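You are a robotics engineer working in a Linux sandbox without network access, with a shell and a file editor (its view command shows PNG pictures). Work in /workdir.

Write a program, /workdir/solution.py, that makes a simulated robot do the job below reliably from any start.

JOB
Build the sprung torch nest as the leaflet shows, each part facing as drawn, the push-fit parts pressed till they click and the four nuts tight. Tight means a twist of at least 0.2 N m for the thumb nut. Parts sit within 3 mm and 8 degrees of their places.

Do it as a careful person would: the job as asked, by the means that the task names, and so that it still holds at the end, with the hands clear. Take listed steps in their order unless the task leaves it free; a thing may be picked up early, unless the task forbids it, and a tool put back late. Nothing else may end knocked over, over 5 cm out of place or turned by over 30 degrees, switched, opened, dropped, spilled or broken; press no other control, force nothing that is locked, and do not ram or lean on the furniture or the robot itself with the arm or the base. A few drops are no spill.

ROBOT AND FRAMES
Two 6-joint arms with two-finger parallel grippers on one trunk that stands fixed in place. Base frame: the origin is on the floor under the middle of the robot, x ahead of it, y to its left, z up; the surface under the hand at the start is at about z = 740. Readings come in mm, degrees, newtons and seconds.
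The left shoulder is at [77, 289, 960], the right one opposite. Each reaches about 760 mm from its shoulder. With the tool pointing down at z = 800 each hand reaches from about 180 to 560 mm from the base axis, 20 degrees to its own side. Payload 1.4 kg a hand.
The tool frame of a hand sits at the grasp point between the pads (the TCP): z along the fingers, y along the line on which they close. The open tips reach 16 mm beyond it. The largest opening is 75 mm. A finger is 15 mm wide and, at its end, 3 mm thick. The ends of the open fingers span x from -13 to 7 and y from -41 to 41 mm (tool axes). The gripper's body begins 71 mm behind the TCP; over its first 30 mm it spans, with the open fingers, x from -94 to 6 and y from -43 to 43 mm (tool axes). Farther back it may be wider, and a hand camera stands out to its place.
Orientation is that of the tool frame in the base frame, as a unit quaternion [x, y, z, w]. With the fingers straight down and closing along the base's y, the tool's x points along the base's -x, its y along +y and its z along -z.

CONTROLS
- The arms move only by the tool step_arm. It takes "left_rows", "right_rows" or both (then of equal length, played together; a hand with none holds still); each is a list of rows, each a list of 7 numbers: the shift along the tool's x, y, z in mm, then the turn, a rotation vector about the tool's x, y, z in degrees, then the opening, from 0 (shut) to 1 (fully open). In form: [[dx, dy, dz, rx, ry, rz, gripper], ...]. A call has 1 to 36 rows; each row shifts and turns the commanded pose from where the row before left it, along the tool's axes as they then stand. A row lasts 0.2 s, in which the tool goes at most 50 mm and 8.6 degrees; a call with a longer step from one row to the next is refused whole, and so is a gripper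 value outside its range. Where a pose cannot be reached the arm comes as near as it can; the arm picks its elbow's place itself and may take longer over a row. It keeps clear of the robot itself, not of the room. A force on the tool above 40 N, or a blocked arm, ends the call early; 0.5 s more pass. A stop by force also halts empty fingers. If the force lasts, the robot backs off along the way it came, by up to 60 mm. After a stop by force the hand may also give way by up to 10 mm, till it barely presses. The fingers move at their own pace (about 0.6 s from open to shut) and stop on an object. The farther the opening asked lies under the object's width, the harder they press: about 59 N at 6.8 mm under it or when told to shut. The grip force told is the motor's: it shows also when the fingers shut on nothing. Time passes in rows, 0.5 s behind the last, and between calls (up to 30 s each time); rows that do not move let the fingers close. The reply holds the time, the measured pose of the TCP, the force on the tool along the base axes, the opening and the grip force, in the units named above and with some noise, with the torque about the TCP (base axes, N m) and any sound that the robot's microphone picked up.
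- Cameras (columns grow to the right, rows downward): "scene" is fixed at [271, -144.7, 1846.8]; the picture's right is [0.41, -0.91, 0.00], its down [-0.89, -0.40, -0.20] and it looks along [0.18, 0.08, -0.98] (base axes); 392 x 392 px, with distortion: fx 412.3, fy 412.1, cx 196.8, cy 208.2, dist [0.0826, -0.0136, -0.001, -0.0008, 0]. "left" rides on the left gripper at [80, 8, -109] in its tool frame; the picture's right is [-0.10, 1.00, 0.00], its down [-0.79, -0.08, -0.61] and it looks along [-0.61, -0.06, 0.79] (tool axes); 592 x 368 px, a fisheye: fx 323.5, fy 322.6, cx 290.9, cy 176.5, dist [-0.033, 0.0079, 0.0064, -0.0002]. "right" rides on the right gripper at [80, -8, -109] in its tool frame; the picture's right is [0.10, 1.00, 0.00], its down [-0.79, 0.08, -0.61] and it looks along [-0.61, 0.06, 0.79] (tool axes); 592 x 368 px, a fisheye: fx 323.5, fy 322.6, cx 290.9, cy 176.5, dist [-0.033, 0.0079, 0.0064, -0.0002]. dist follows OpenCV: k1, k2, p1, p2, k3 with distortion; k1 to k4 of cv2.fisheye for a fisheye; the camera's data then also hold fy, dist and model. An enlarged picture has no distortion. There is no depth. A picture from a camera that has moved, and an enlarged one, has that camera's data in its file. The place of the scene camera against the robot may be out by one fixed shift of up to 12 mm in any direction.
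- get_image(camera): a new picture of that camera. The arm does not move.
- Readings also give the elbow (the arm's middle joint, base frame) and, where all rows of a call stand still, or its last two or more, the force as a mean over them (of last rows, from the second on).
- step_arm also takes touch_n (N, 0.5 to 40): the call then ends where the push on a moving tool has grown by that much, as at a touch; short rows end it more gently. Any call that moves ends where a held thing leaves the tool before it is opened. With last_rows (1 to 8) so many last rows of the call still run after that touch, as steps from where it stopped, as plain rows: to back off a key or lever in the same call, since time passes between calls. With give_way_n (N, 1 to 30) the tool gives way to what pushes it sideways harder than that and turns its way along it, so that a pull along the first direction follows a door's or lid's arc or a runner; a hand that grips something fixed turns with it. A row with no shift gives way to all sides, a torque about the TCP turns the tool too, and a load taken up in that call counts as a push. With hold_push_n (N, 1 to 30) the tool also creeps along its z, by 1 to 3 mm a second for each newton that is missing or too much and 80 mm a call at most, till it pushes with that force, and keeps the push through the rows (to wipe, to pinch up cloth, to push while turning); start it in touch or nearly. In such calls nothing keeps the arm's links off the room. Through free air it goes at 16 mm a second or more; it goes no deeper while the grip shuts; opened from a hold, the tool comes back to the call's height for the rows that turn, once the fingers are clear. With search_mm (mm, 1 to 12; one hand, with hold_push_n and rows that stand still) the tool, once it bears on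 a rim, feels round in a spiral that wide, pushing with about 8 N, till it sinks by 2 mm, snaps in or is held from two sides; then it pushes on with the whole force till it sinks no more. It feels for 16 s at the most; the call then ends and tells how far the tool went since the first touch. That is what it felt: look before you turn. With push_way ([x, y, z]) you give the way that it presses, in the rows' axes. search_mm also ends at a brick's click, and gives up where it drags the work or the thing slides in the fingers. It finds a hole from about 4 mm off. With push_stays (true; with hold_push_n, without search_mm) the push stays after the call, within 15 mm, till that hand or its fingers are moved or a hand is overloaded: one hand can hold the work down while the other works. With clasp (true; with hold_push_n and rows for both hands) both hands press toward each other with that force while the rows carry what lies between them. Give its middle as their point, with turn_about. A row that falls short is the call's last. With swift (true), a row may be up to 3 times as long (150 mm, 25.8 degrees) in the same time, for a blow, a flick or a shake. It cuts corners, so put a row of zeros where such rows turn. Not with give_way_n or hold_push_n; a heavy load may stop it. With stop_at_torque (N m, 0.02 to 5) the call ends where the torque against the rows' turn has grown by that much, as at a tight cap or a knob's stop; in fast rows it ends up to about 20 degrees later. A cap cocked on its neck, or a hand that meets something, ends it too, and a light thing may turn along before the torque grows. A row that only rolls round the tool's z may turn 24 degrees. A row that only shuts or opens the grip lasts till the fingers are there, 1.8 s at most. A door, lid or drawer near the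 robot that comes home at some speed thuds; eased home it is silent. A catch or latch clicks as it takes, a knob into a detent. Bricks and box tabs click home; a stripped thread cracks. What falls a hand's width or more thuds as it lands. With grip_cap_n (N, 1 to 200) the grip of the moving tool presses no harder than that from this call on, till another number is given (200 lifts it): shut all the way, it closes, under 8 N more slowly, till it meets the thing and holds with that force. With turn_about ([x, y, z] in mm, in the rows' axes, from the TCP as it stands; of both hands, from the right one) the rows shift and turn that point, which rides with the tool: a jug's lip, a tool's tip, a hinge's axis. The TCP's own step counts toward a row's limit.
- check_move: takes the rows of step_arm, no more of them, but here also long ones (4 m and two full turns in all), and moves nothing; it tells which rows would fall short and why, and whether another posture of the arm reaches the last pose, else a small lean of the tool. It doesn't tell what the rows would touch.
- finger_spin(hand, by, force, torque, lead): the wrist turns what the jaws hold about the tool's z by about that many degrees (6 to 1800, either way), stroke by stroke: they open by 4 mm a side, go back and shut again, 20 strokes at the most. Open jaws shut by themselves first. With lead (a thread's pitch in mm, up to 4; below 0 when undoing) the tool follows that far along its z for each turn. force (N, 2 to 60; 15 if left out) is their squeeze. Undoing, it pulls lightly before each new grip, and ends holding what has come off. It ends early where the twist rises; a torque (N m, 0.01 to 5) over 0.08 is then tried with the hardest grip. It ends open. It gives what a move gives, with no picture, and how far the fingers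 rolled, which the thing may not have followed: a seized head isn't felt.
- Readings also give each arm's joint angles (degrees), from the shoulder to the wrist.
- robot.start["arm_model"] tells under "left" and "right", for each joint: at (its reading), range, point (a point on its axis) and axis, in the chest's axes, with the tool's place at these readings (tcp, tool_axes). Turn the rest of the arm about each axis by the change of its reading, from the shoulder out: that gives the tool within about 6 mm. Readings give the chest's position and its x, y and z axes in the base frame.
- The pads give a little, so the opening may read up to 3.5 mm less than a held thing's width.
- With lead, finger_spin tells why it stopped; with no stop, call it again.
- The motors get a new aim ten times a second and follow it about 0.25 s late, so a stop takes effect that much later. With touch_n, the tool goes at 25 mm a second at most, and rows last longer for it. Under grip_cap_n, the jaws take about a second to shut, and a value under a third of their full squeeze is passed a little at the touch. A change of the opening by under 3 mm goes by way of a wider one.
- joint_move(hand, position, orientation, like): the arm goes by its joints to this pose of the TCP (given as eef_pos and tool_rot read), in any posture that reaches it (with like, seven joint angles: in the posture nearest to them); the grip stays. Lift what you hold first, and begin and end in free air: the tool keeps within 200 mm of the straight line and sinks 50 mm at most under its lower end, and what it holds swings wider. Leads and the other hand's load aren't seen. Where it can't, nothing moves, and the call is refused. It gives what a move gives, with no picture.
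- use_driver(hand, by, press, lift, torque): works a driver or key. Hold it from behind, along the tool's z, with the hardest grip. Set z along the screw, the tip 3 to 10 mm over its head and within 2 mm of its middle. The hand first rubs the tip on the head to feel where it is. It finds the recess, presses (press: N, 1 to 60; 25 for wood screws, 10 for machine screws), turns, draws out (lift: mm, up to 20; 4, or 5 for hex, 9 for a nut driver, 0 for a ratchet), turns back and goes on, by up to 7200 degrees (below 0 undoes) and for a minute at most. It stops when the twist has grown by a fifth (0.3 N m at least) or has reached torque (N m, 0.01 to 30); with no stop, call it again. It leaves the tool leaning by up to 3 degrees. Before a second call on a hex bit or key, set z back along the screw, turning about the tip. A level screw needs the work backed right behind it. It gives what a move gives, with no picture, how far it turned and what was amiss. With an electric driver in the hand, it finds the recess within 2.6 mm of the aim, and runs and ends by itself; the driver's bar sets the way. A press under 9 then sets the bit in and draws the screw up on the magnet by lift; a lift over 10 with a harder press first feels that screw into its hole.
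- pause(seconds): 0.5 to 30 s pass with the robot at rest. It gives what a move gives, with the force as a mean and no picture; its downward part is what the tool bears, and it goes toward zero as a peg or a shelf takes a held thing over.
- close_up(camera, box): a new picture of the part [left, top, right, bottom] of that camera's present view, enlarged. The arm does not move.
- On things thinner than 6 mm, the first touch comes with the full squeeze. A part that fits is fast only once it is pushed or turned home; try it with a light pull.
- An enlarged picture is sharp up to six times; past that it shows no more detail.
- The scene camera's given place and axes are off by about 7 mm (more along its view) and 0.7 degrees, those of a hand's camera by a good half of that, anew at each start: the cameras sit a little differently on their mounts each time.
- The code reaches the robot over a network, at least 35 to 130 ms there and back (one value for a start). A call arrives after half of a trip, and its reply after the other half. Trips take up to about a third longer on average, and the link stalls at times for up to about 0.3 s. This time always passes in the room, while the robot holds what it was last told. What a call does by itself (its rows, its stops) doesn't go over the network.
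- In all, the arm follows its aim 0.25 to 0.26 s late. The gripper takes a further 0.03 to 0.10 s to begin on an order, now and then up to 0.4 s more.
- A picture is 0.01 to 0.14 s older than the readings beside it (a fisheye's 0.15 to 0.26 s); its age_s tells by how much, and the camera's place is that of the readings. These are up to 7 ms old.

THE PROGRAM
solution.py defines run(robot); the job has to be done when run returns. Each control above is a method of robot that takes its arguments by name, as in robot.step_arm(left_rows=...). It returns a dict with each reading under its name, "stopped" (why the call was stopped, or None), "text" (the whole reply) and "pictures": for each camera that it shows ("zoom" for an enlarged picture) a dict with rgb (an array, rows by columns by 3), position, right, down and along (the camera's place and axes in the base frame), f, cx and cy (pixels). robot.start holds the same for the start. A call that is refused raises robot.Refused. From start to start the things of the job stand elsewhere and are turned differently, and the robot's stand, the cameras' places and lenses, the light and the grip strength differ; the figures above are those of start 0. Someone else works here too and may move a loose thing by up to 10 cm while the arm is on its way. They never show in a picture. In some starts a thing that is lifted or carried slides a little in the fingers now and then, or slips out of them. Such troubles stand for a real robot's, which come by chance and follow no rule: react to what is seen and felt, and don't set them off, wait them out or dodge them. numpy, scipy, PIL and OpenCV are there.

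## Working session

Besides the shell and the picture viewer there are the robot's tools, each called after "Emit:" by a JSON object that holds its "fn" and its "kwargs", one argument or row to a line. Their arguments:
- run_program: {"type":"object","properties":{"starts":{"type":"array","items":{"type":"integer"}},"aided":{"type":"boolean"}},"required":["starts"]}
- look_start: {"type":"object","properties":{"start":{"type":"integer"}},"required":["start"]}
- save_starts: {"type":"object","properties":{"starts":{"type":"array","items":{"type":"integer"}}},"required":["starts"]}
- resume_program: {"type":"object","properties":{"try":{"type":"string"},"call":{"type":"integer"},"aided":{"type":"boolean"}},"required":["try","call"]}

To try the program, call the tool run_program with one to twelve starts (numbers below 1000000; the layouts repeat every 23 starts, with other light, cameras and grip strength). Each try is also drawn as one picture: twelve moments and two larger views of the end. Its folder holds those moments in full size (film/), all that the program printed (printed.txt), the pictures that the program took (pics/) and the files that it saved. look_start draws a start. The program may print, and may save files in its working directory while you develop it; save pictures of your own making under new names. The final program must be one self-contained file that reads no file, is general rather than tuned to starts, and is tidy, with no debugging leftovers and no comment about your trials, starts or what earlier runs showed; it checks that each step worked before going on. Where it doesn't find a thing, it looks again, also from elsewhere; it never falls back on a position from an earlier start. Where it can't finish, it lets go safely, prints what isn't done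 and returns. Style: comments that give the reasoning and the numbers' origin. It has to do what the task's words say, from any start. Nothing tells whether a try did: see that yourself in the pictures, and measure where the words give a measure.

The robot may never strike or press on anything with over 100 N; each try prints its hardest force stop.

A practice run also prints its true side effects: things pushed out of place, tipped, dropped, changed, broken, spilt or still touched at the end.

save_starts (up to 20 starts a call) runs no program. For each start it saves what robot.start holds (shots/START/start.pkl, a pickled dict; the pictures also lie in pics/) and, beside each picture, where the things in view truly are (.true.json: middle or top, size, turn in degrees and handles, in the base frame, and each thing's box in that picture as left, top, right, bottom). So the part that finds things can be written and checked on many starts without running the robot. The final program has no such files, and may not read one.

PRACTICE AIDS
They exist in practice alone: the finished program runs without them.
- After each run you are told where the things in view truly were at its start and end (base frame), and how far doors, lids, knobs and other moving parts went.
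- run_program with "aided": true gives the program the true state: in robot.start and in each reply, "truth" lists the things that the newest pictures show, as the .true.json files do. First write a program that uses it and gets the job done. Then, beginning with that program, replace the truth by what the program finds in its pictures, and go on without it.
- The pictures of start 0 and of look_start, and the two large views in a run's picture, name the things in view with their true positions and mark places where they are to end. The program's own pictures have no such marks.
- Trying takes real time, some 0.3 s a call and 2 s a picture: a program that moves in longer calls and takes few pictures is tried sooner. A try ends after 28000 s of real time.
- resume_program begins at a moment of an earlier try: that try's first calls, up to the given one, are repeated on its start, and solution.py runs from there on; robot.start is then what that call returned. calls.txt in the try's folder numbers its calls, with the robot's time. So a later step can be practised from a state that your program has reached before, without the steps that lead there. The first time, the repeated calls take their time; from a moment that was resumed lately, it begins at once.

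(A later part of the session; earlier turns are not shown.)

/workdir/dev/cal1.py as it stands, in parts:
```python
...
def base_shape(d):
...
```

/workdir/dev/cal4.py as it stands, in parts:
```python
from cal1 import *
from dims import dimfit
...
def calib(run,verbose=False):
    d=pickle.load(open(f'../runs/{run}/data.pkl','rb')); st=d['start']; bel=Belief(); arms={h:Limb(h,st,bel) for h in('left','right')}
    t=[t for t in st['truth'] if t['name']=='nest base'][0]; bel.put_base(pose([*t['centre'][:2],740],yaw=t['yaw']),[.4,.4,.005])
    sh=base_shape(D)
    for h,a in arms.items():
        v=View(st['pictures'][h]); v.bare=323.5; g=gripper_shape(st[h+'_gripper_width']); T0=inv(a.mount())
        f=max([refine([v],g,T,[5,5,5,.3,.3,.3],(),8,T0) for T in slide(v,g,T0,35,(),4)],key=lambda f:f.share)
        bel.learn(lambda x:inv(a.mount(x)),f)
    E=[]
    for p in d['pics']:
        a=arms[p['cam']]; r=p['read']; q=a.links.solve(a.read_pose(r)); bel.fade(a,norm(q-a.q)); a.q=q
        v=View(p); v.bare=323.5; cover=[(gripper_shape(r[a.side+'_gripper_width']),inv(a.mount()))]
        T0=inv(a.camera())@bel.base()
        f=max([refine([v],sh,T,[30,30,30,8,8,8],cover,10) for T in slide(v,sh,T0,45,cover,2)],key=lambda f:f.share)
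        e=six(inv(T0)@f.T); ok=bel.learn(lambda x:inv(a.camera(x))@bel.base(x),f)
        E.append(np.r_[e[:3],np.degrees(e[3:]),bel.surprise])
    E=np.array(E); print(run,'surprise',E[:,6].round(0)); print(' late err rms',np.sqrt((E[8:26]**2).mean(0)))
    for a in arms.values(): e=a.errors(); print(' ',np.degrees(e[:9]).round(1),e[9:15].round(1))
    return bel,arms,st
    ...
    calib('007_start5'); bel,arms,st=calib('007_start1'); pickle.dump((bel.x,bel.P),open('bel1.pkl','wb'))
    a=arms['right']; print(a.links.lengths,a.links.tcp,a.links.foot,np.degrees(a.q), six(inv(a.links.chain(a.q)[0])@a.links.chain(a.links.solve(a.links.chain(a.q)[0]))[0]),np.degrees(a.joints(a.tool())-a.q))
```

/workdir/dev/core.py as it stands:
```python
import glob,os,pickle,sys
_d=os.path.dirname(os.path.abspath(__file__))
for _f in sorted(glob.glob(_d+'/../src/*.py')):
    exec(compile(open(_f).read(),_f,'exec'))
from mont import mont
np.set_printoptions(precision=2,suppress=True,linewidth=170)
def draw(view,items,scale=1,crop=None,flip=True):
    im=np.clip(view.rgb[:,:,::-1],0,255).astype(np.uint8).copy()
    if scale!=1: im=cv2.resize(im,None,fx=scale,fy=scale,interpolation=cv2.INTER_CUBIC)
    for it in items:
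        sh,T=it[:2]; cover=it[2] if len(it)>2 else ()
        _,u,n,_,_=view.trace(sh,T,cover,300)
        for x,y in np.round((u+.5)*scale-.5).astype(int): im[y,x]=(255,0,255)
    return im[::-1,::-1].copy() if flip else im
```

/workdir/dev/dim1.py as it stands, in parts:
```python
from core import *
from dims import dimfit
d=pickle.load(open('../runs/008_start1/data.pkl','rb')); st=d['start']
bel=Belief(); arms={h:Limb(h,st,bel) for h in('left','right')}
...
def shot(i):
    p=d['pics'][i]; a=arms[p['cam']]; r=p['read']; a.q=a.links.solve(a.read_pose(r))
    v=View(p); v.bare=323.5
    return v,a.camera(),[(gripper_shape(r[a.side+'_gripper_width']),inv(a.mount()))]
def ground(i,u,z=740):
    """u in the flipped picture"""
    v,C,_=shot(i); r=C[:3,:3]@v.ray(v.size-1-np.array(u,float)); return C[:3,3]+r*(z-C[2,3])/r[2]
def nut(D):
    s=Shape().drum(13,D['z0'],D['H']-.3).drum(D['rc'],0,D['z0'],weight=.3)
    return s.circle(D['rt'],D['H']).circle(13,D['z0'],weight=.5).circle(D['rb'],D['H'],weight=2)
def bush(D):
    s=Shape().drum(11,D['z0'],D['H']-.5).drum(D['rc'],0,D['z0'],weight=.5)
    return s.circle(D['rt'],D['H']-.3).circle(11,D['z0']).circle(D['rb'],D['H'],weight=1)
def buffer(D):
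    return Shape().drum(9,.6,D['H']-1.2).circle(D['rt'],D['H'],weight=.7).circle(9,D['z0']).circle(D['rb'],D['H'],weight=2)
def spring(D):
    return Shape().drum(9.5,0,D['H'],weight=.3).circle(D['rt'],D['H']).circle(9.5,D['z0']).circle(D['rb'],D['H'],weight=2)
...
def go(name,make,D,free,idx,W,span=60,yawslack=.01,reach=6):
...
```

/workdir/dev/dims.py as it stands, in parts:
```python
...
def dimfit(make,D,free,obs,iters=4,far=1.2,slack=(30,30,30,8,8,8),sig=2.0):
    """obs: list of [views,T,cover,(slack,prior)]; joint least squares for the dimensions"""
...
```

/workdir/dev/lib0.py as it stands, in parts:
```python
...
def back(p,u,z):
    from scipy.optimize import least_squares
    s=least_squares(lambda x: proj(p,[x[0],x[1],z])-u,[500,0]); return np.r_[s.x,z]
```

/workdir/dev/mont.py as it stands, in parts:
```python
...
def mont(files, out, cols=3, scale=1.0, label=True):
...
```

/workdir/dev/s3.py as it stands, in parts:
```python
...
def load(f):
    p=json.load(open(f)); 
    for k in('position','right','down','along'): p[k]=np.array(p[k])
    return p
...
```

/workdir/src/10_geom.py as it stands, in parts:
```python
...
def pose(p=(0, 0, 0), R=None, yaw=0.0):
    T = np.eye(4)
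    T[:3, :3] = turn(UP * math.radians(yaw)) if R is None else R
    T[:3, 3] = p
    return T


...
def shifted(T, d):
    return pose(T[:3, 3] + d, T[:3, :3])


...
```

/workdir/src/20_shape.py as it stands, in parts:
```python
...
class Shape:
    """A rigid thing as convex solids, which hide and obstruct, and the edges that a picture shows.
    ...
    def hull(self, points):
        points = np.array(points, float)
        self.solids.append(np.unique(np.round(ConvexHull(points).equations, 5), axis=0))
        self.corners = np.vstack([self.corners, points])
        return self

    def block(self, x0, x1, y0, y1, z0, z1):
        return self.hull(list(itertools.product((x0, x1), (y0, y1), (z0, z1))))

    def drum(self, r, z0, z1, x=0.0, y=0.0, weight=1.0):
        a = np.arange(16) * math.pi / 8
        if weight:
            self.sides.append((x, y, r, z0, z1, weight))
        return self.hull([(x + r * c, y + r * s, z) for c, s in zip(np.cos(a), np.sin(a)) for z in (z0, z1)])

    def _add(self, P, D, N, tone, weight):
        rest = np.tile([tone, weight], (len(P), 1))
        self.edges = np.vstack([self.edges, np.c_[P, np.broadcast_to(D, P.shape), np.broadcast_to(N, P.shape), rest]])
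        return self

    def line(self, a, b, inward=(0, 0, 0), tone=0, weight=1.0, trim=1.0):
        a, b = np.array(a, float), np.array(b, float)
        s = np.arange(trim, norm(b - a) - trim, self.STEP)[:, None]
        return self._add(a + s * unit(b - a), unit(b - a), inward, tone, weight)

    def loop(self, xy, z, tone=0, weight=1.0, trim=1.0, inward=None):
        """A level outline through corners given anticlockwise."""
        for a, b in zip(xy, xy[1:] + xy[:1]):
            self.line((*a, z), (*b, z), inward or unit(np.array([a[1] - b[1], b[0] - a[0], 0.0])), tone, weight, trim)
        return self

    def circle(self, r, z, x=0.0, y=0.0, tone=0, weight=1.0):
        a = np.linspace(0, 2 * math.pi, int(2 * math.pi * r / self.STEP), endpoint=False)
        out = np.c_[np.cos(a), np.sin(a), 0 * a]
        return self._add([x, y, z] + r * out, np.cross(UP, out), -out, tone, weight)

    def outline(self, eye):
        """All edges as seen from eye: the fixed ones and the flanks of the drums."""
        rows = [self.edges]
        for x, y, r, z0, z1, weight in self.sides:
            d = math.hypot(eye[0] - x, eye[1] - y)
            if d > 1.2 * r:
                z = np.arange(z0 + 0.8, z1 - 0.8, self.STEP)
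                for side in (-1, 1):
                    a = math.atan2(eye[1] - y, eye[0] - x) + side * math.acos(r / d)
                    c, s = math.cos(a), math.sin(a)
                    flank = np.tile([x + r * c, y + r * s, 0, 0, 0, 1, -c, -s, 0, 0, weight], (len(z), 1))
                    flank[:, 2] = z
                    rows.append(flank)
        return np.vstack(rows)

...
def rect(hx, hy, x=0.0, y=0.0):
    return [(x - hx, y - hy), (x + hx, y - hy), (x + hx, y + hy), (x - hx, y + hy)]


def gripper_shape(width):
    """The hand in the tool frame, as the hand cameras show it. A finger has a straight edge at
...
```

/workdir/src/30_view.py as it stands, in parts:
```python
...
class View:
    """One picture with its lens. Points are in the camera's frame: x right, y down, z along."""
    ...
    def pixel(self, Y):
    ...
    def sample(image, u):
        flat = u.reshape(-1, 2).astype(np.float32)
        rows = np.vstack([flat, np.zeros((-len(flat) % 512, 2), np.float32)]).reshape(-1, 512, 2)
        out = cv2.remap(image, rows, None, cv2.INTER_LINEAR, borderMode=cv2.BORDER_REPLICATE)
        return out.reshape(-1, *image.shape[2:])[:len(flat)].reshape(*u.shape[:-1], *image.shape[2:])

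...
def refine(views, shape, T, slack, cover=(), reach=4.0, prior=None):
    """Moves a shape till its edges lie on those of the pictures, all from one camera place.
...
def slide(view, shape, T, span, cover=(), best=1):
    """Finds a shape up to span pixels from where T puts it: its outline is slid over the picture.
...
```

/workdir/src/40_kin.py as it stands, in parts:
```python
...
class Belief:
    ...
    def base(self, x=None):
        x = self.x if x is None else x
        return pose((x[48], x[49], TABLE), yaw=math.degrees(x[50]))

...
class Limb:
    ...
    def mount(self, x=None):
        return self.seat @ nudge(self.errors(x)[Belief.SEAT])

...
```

View /workdir/v/a.png

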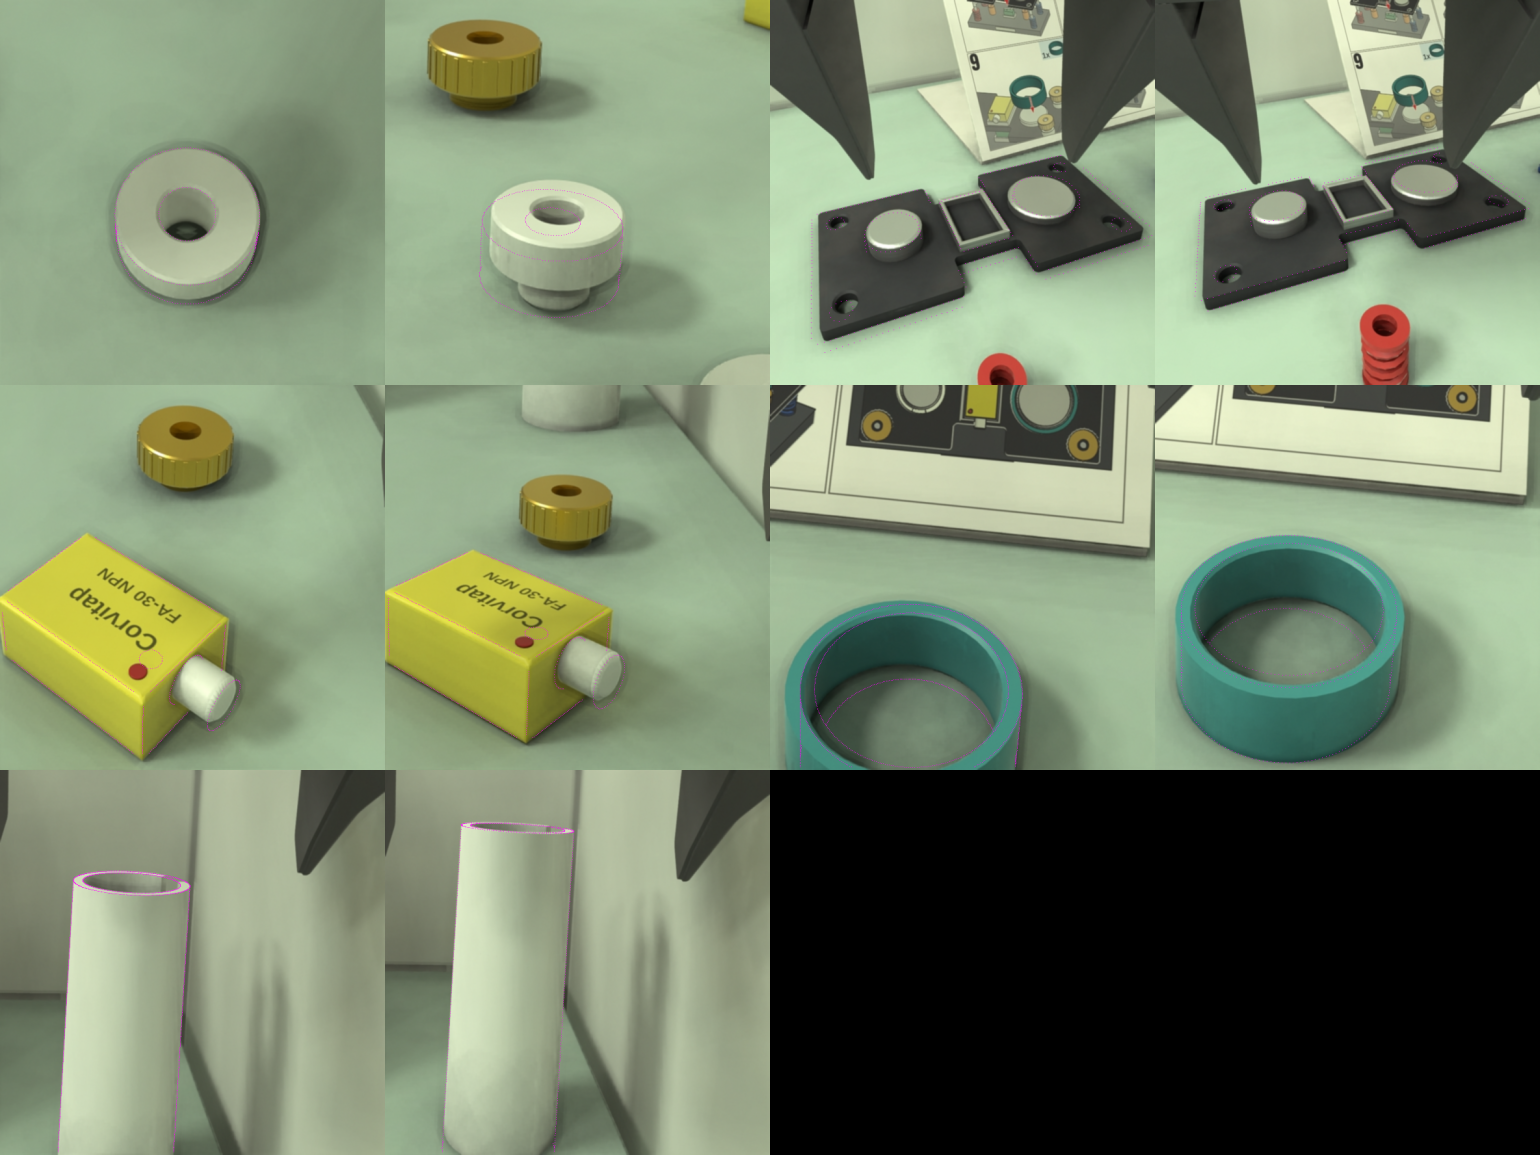

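```bash
cd /workdir/dev; cat > dim4.py <<'E'
from dim1 import *
ims=[]
for i,sh,W in((6,bush(dict(z0=6.03,H=15.53,rc=6.03,rt=10.73,rb=4.33)),pose([447,-319,740])),(34,buffer(dict(z0=.83,H=25.03,rt=7.83,rb=3.13)),pose([448,123,740]))):
    v,C,cover=shot(i); z,_,_=shot(i+1)
    print(np.degrees(six(inv(v.given)@z.given)[3:]),six(inv(v.given)@z.given)[:3])
    # resample the fisheye into the zoom's lens
    uu=np.stack(np.meshgrid(np.arange(592),np.arange(592)),-1).astype(float)
    re=View.sample(v.rgb,v.pixel(z.ray(uu)))
    a=cv2.cvtColor(re,cv2.COLOR_RGB2GRAY); b=cv2.GaussianBlur(cv2.cvtColor(z.rgb,cv2.COLOR_RGB2GRAY),(0,0),4)
    M=np.eye(2,3,dtype=np.float32); cc,M=cv2.findTransformECC(a,b,M,cv2.MOTION_AFFINE); print(cc,M.round(4).tolist(),M@[296,296,1]-296)
    ims.append(draw(z,[(sh,inv(C)@W)])); z.rgb=re; ims.append(draw(z,[(sh,inv(C)@W)]))
mont(ims,'../v/a.png',4,.65)
E
python3 dim4.py
```

```text
[0. 0. 0.] [0. 0. 0.]
0.9650813045417016 [[0.9961000084877014, 0.003700000001117587, 3.4971001148223877], [-0.002899999963119626, 1.0025999546051025, 1.3651000261306763]] [3.42 1.28]
[0. 0. 0.] [0. 0. 0.]
0.9911513093185624 [[1.0091999769210815, 0.008500000461935997, -2.253200054168701], [0.006000000052154064, 1.0241999626159668, -10.3100004196167]] [ 2.99 -1.36]
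```

View /workdir/v/a.png

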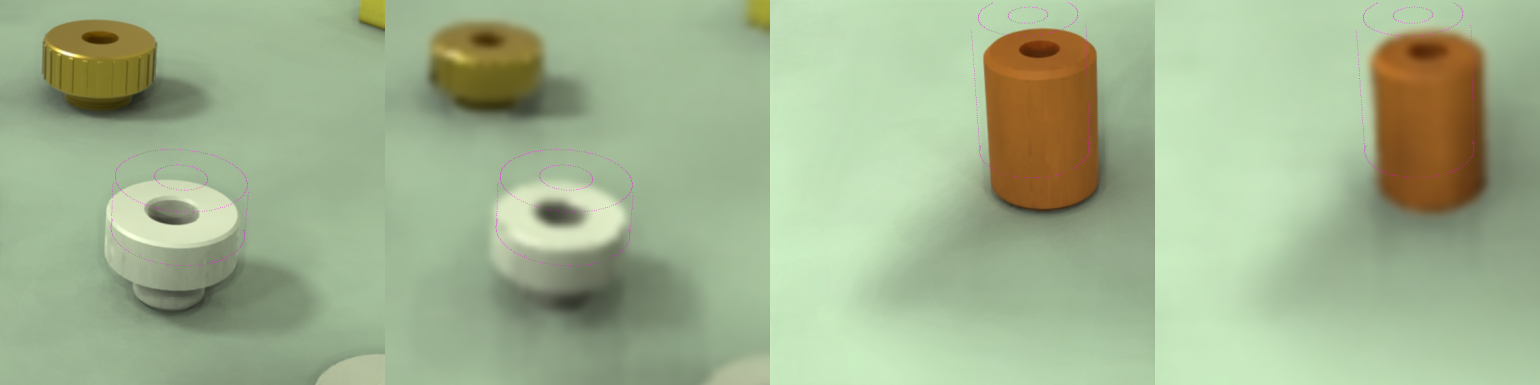

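```bash
cd /workdir/dev; cat > dim5.py <<'E'
from dim1 import *
import cal1,json
D=cal1.D; D.update(px=86.03,kx=17.53,ky=10.53,kh=19.53,qh=24.53,H=12.03,z0=0.03,ph=78.03)
sh=cal1.base_shape(D)
S={'guide bush':bush(dict(z0=6.03,H=15.53,rc=6.03,rt=10.73,rb=4.33)),'stop buffer':buffer(dict(z0=.83,H=25.03,rt=7.83,rb=3.13)),'die spring':spring(dict(z0=.33,H=30.03,rt=9.43,rb=4.73)),'thumb nut':nut(dict(z0=4.23,H=15.03,rc=8.03,rt=12.2,rb=4.3))}
TH=json.load(open('../shots/1/pics/000_scene.true.json'))['things']
ims=[]
for i in (22,26):
    v,C,cover=shot(i); T0=inv(C)@bel.base()
    f=max([refine([v],sh,T,[30,30,30,8,8,8],cover,10) for T in slide(v,sh,T0,25,cover,2)],key=lambda f:f.share)
    Ct=bel.base()@inv(f.T)
    ims.append(draw(v,[(sh,f.T,cover)]+[(S[t['name']],inv(Ct)@pose([*t['centre'][:2],740])) for t in TH if t['name'] in S],2.6))
    if i==26:
        z,_,_=shot(i+1); zz=draw(z,[(sh,f.T,cover)],1.5)
mont([ims[0][330:],ims[1][330:]],'../v/a.png',1,1)
cv2.imwrite('../v/b.png',zz)
E
python3 dim5.py
```

```text
(no output)
```

View /workdir/v/a.png

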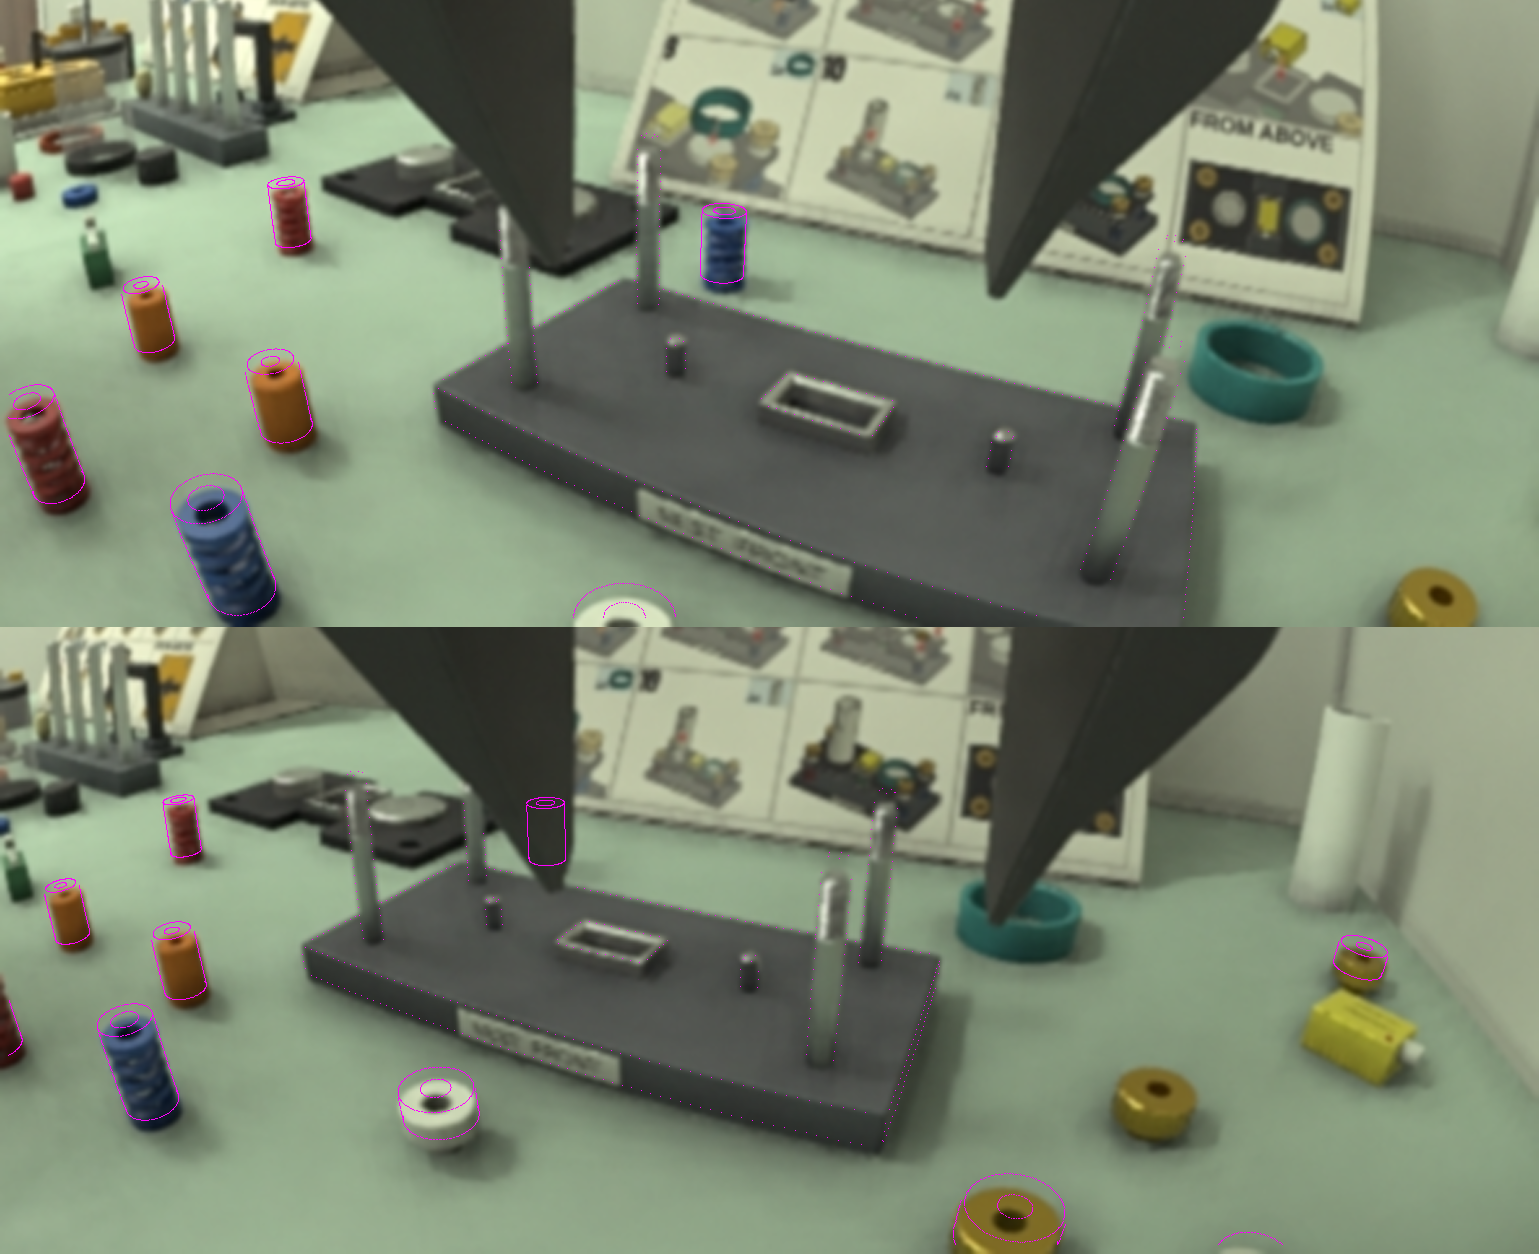

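View /workdir/v/b.png

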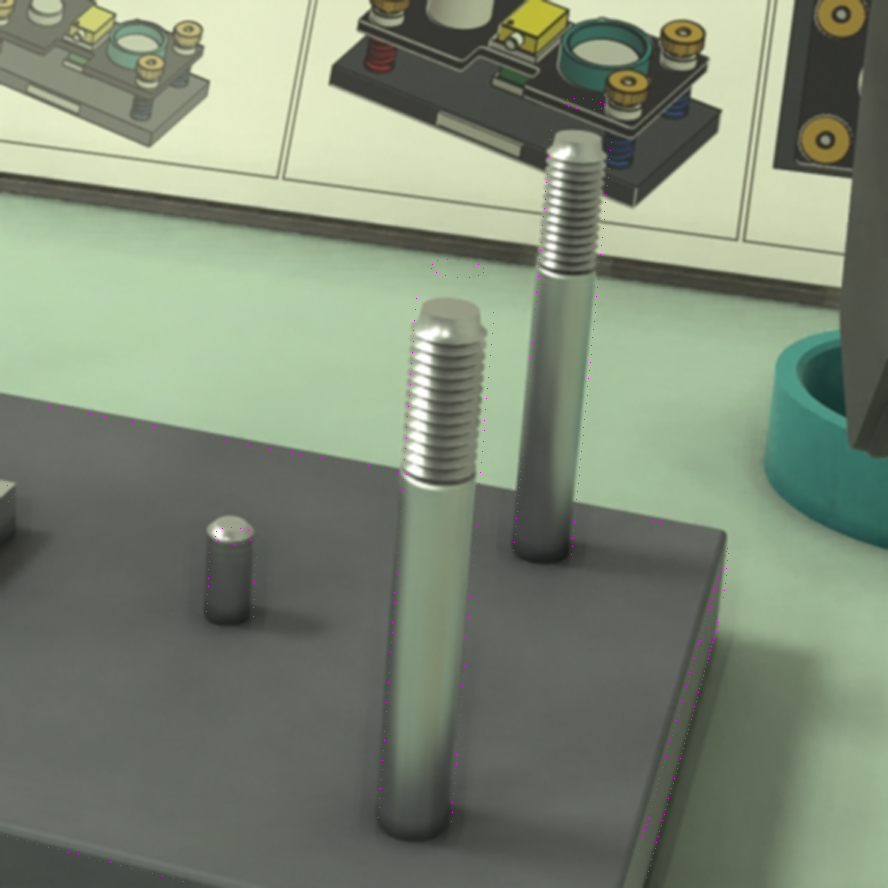

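```bash
cd /workdir/dev; cat > dim6.py <<'E'
from dim1 import *
def base(d):
    s=Shape(); H=d['H']
    s.block(-110,110,-52,52,0,H).loop(rect(110-d['bev'],52-d['bev']),H,trim=3).loop(rect(110,52),d['z0'],tone=-1,inward=(0,0,1),trim=3,weight=.5)
    for x,y in rect(110,52): s.line((x,y,0),(x,y,H),trim=2,weight=.5)
    for x,y in rect(d['px'],d['py']):
        s.drum(d['pr'],H,75.5,x,y).circle(d['tr'],78,x,y,weight=3).circle(d['pr'],H,x,y,weight=.5)
    for x in(-d['qx'],d['qx']): s.drum(3,H,d['qh']-1.5,x,0,weight=.5).circle(1.6,d['qh'],x,0)
    s.block(-d['kx'],d['kx'],-d['ky'],d['ky'],H,d['kh']).loop(rect(d['kx'],d['ky']),d['kh'],tone=1,weight=2)
    return s
D=dict(H=16.03,bev=0.03,z0=0.03,px=85.03,py=34.03,pr=4,tr=2.7,qx=52,qh=28.03,kx=17.53,ky=10.53,kh=23.03)
if __name__=='__main__':
  obs=[]; ims=[]
  for i in (20,22,24,26,2):
    v,C,cover=shot(i); z=shot(i+1)[0]; T0=inv(C)@shifted(bel.base(),[0,0,-4]); sh=base(D)
    f=max([refine([v],sh,T,[30,30,30,8,8,8],cover,6) for T in slide(v,sh,T0,15,cover,2)],key=lambda f:f.share)
    obs.append([[v,z],f.T,cover])
  d7=pickle.load(open('../runs/007_start1/data.pkl','rb')); old=pickle.load(open('cal1.pkl','rb'))['007_start1']
  for p,(T,share,_) in list(zip(d7['pics'],old))[::2]:
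    if share<.65: continue
    v=View(p); v.bare=323.5; a=arms[p['cam']]; cover=[(gripper_shape(p['read'][a.side+'_gripper_width']),inv(a.mount()))]
    obs.append([[v],refine([v],sh,T@pose([0,0,-4]),[30,30,30,8,8,8],cover,5).T,cover])
  print(len(obs))
  D=dimfit(base,D,list(D),obs,4,1.5)
  mont([draw(obs[k][0][1],[(base(D),obs[k][1],obs[k][2])],1.3) for k in(1,3)],'../v/a.png',2,1)
E
python3 dim6.py
```

```text
22
share 0.82 H=16.70(0.05) bev=0.01(0.03) z0=1.19(0.09) px=86.07(0.03) py=34.05(0.03) pr=3.92(0.01) tr=2.91(0.03) qx=52.30(0.08) qh=28.40(0.14) kx=17.71(0.04) ky=10.43(0.02) kh=23.87(0.06)
```

View /workdir/v/a.png

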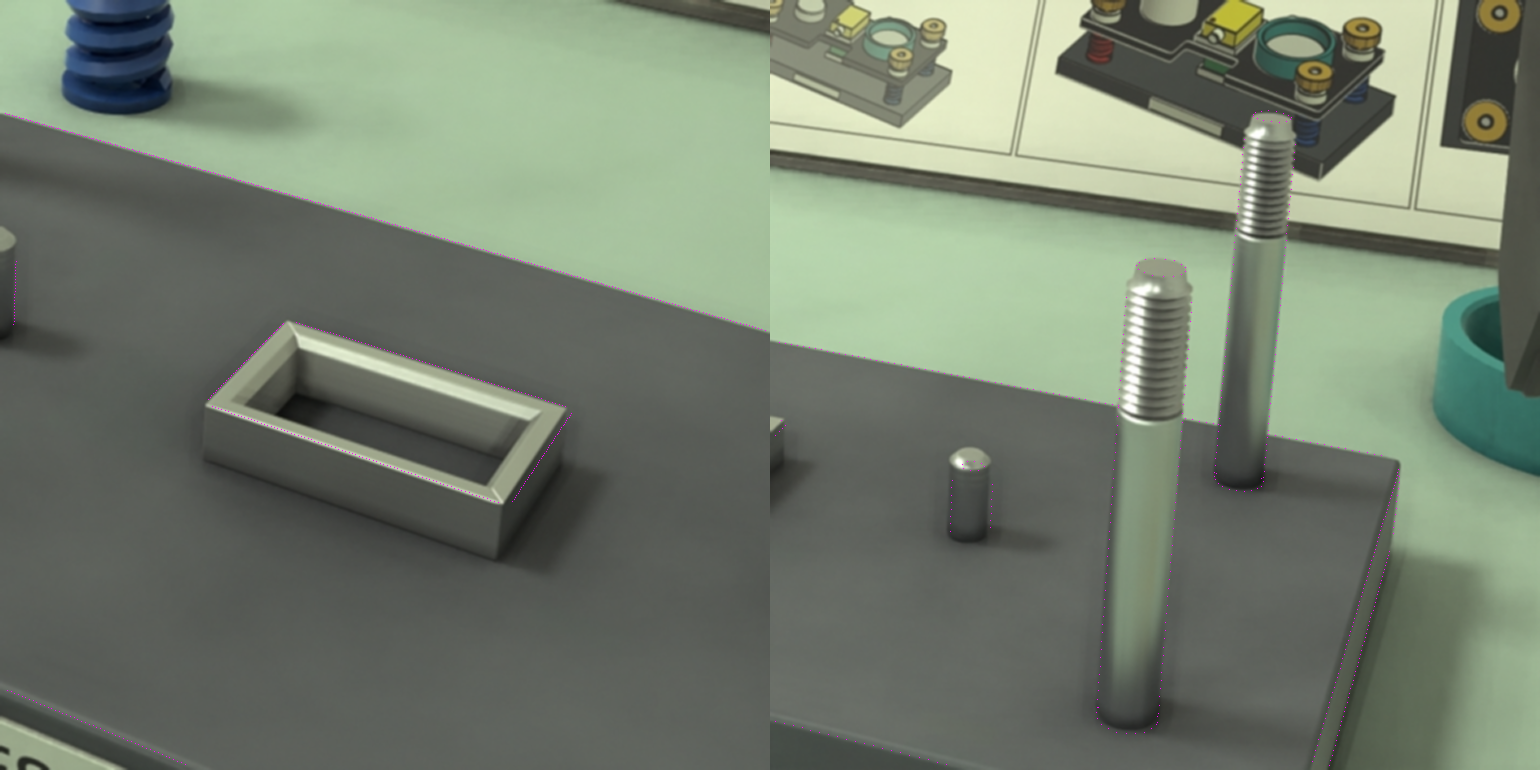

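```bash
cd /workdir; python3 - <<'E'
import re
s=open('src/20_shape.py').read()
s=s.replace('''    def outline(self, eye):''','''    def roller(self, r, x, z, y0, y1, weight=1.0):
        """A drum that lies along y, with the rims of both its ends."""
        a = np.linspace(0, 2 * math.pi, 64, endpoint=False)
        out = np.c_[np.cos(a), 0 * a, np.sin(a)]
        for y in (y0, y1):
            self._add([x, y, z] + r * out, np.cross([0, 1, 0], out), -out, 0, weight)
        return self.hull(np.vstack([[x, y, z] + r * out[::4] for y in (y0, y1)]))

    def casing(self, hx, hy, top):
        """A box with all its edges; they are rounded, so they show 0.2 mm inside its corners."""
        self.block(-hx, hx, -hy, hy, 0, top).loop(rect(hx - 0.2, hy - 0.2), top - 0.2, trim=2)
        for x, y in rect(hx - 0.2, hy - 0.2):
            self.line((x, y, 0), (x, y, top), trim=2)
        return self.loop(rect(hx, hy), 0.3, trim=2, weight=0.7)

    def outline(self, eye):''')
open('src/20_shape.py','w').write(s)
E
cat > src/25_parts.py <<'E'
# ---------------------------------------------------------------- the kit

# Sizes in mm, measured on enlarged pictures of the parts. A part's frame lies in the middle of its
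# underside, with the nest's axes: x to the right as seen from the front label, y to the back.
DECK, POST_TOP, PIN_TOP, POCKET_TOP = 16.0, 77.6, 28.0, 23.2
POSTS, PINS = rect(86, 34), [(-52, 0), (52, 0)]
SPRING_LENGTH, PLATE_THICKNESS = 30.0, 8.0


def base_shape():
    s = Shape().block(-110, 110, -52, 52, 0, DECK).loop(rect(110, 52), DECK, trim=3)
    s.loop(rect(110, 52), 0.5, tone=-1, inward=(0, 0, 1), trim=3, weight=0.5)
    for x, y in rect(110, 52):
        s.line((x, y, 0), (x, y, DECK), trim=2, weight=0.5)
    for x, y in POSTS:
        s.drum(3.95, DECK, POST_TOP - 2.5, x, y).circle(2.9, POST_TOP, x, y, weight=3)
    for x, y in PINS:
        s.drum(3, DECK, PIN_TOP - 1.5, x, y, weight=0.5).circle(1.6, PIN_TOP, x, y)
    return s.block(-17.6, 17.6, -10.5, 10.5, DECK, POCKET_TOP).loop(rect(17.6, 10.5), POCKET_TOP, tone=1, weight=2)
E
cd dev; python3 - <<'E'
s=open('cal4.py').read()
s=s.replace("from cal1 import *","from core import *").replace("sh=base_shape(D)","sh=base_shape()")
s='\n'.join(l for l in s.split('\n') if not l.startswith('D.update') and 'a.links.lengths' not in l)
open('cal4.py','w').write(s)
E
python3 cal4.py
cat > dim3.py <<'E'
from dim1 import *
ims=[]
ims+=go('nut',nut,dict(z0=4.53,H=15.03,rc=8.03,rt=12.33,rb=4.13),['z0','rc','rt','rb'],[1,3],pose([459,-259,740]))
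ims+=go('buffer',buffer,dict(z0=.83,H=25.03,rt=7.83,rb=3.13),['z0','rt','rb'],[33,35],pose([448,123,740]))
ims+=go('spring',spring,dict(z0=.33,H=30.03,rt=9.43,rb=4.73),['z0','rt','rb'],[37,39],pose([379,61,740]))
ims+=go('switch',switch,dict(hx=14.03,hy=7.03,H=18.03,rr=3.03,xr=11.03,zr=26.03,yr=3.03,yl=2.53,zl=22.53),['hx','hy','H','rr','xr','zr','yr','yl','zl'],[29,31],pose([457,220,740],yaw=74),yawslack=3)
ims=[]
ims+=go('bush',bush,dict(z0=6.03,H=15.53,rc=6.03,rt=10.73,rb=4.33),['z0','rc','rt','rb','H'],[5,7],pose([447,-319,740]))
ims+=go('plate',plate,dict(t=8.03,wx=21.03,wy=27.53,px=86.03,py=34.03,rh=6.23,r1=16.53,h1=21.03,x1=52.03,r2=22.03,h2=17.03,x2=52.03,fx=16.53,fy=23.83,fh=13.53),'t wx wy px py rh r1 h1 x1 r2 h2 x2 fx fy fh'.split(),[41,43],pose([659,138,740],yaw=-91),12,3,10)
a,b,c=ground(9,np.array([178,461])/.8),ground(9,np.array([3,330])/.8),ground(9,np.array([280,355])/.8)
y=b-a; W=pose((b+c)/2,yaw=math.degrees(math.atan2(y[1],y[0]))-90)
ims+=go('sensor',sensor,dict(hx=13,hy=19.5,H=18,rc=5,zc=11,yc=28.5,rd=1.6,xd=-8,yd=-15),'hx hy H rc zc yc rd xd yd'.split(),[9,11],W,40,5,10)
ims+=go('ring',ring,dict(ro=26,ri=22,rt=22.8,H=20),'ro ri rt H'.split(),[17,19],pose([661,-254,740]),100,.01,10)
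ims+=go('tube',tube,dict(ro=19.5,ri=16.5,H=112),'ro ri H'.split(),[13,15],pose([762,-444,740]),60,.01,10)
mont(ims,'../v/a.png',5,.52)
E
python3 dim3.py
```

```text
007_start5 surprise [  3.   6.   4.   7.   4.  14.   9.  17.  14.  11.   3.  10.   7.   6.  18.   4.  10.   3.   8.  21.   8.   1.  25. 689.  21.   7.   1.  19.  14.   7.   5.  13.  17.
   1.   6.   7.   5.  20.]
 late err rms [  4.41   4.08   2.08   0.66   0.54   0.2  162.97]
  [ 0.7 -0.1  0.5  0.3  0.6  2.5  0.1  0.3  0.2] [ 0.3 -5.2  0.1  0.4  0.1 -3.8]
  [ 0.2 -1.1  0.2  4.   1.3  0.6  0.5 -0.1  1.1] [15.8  1.5 -8.1 -1.1  1.4 -5.3]
007_start1 surprise [ 2.  2.  6.  4.  5.  4.  9.  3.  2.  5.  7.  4.  7.  7.  1.  9.  5.  3.  7. 16.  4.  3. 10. 11.  3.  2.  2.  5.  7.  1. 17.  2.  6.  7. 18.  4. 13.  5.]
 late err rms [1.35 0.83 0.94 0.19 0.15 0.17 6.98]
  [ 0.2 -0.1  0.2  2.9 -0.8  0.6  0.3 -0.1  0.4] [10.6 -3.7 -2.1  4.9 -1.   0.3]
  [-0.2 -0.7  0.3 -2.5  0.  -0.8  0.4  0.1  0.5] [-10.    1.8   0.2  -1.6   1.5   1.7]
nut share 0.88 z0=4.59(0.09) rc=8.04(2.00) rt=12.41(0.03) rb=4.35(0.01)
    [ 457.54 -259.74  740.39] 0.0 0.1
    [ 456.37 -257.79  740.02] 0.0 0.5
buffer share 0.95 z0=0.97(0.06) rt=7.97(0.02) rb=3.22(0.01)
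    [445.22 122.99 739.81] 0.0 0.5
    [446.64 122.17 739.02] 0.0 0.3
spring share 0.94 z0=-0.28(0.11) rt=9.53(0.03) rb=4.80(0.02)
    [376.27  60.31 739.79] 0.0 0.6
    [378.42  58.74 739.51] 0.0 0.2
switch share 0.90 hx=14.14(0.04) hy=7.22(0.02) H=17.77(0.08) rr=3.09(0.03) xr=10.93(0.05) zr=25.80(0.10) yr=3.06(0.03) yl=2.53(0.02) zl=22.50(0.08)
    [453.17 220.19 740.14] 73.0 0.3
    [453.69 220.57 739.41] 73.4 0.3
bush share 0.76 z0=4.92(0.52) rc=6.04(2.00) rt=10.99(0.02) rb=4.33(0.02) H=14.48(0.50)
    [ 444.68 -319.89  740.23] -0.0 0.1
    [ 446.   -318.05  739.81] 0.0 0.3
plate share 0.66 t=8.07(0.07) wx=21.90(0.08) wy=26.04(0.10) px=87.00(0.12) py=34.30(0.12) rh=6.37(0.08) r1=16.75(0.07) h1=21.44(0.12) x1=52.47(0.09) r2=22.37(0.12) h2=16.66(0.35) x2=52.62(0.18) fx=16.83(0.04) fy=23.54(0.12) fh=14.01(0.12)
    [657.74 142.21 737.98] -91.5 0.5
    [658.2 141.8 738.7] -91.5 0.5
sensor share 0.77 hx=13.01(0.05) hy=19.51(0.08) H=18.23(0.08) rc=5.22(0.06) zc=11.21(0.10) yc=28.59(0.12) rd=1.82(0.03) xd=-9.22(0.07) yd=-14.95(0.08)
    [ 584.77 -399.17  740.38] -45.8 0.4
    [ 586.1  -398.86  739.48] -45.7 0.1
ring share 0.33 ro=25.83(0.08) ri=21.00(0.14) rt=22.42(0.08) H=19.32(0.12)
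    [ 659.52 -254.26  739.94] 0.0 0.1
    [ 659.88 -250.32  740.03] -0.0 0.2
tube share 0.71 ro=19.69(0.11) ri=16.70(0.15) H=113.04(0.42)
    [ 758.96 -443.05  740.77] -0.0 0.5
    [ 758.95 -442.84  739.55] -0.0 0.5
```

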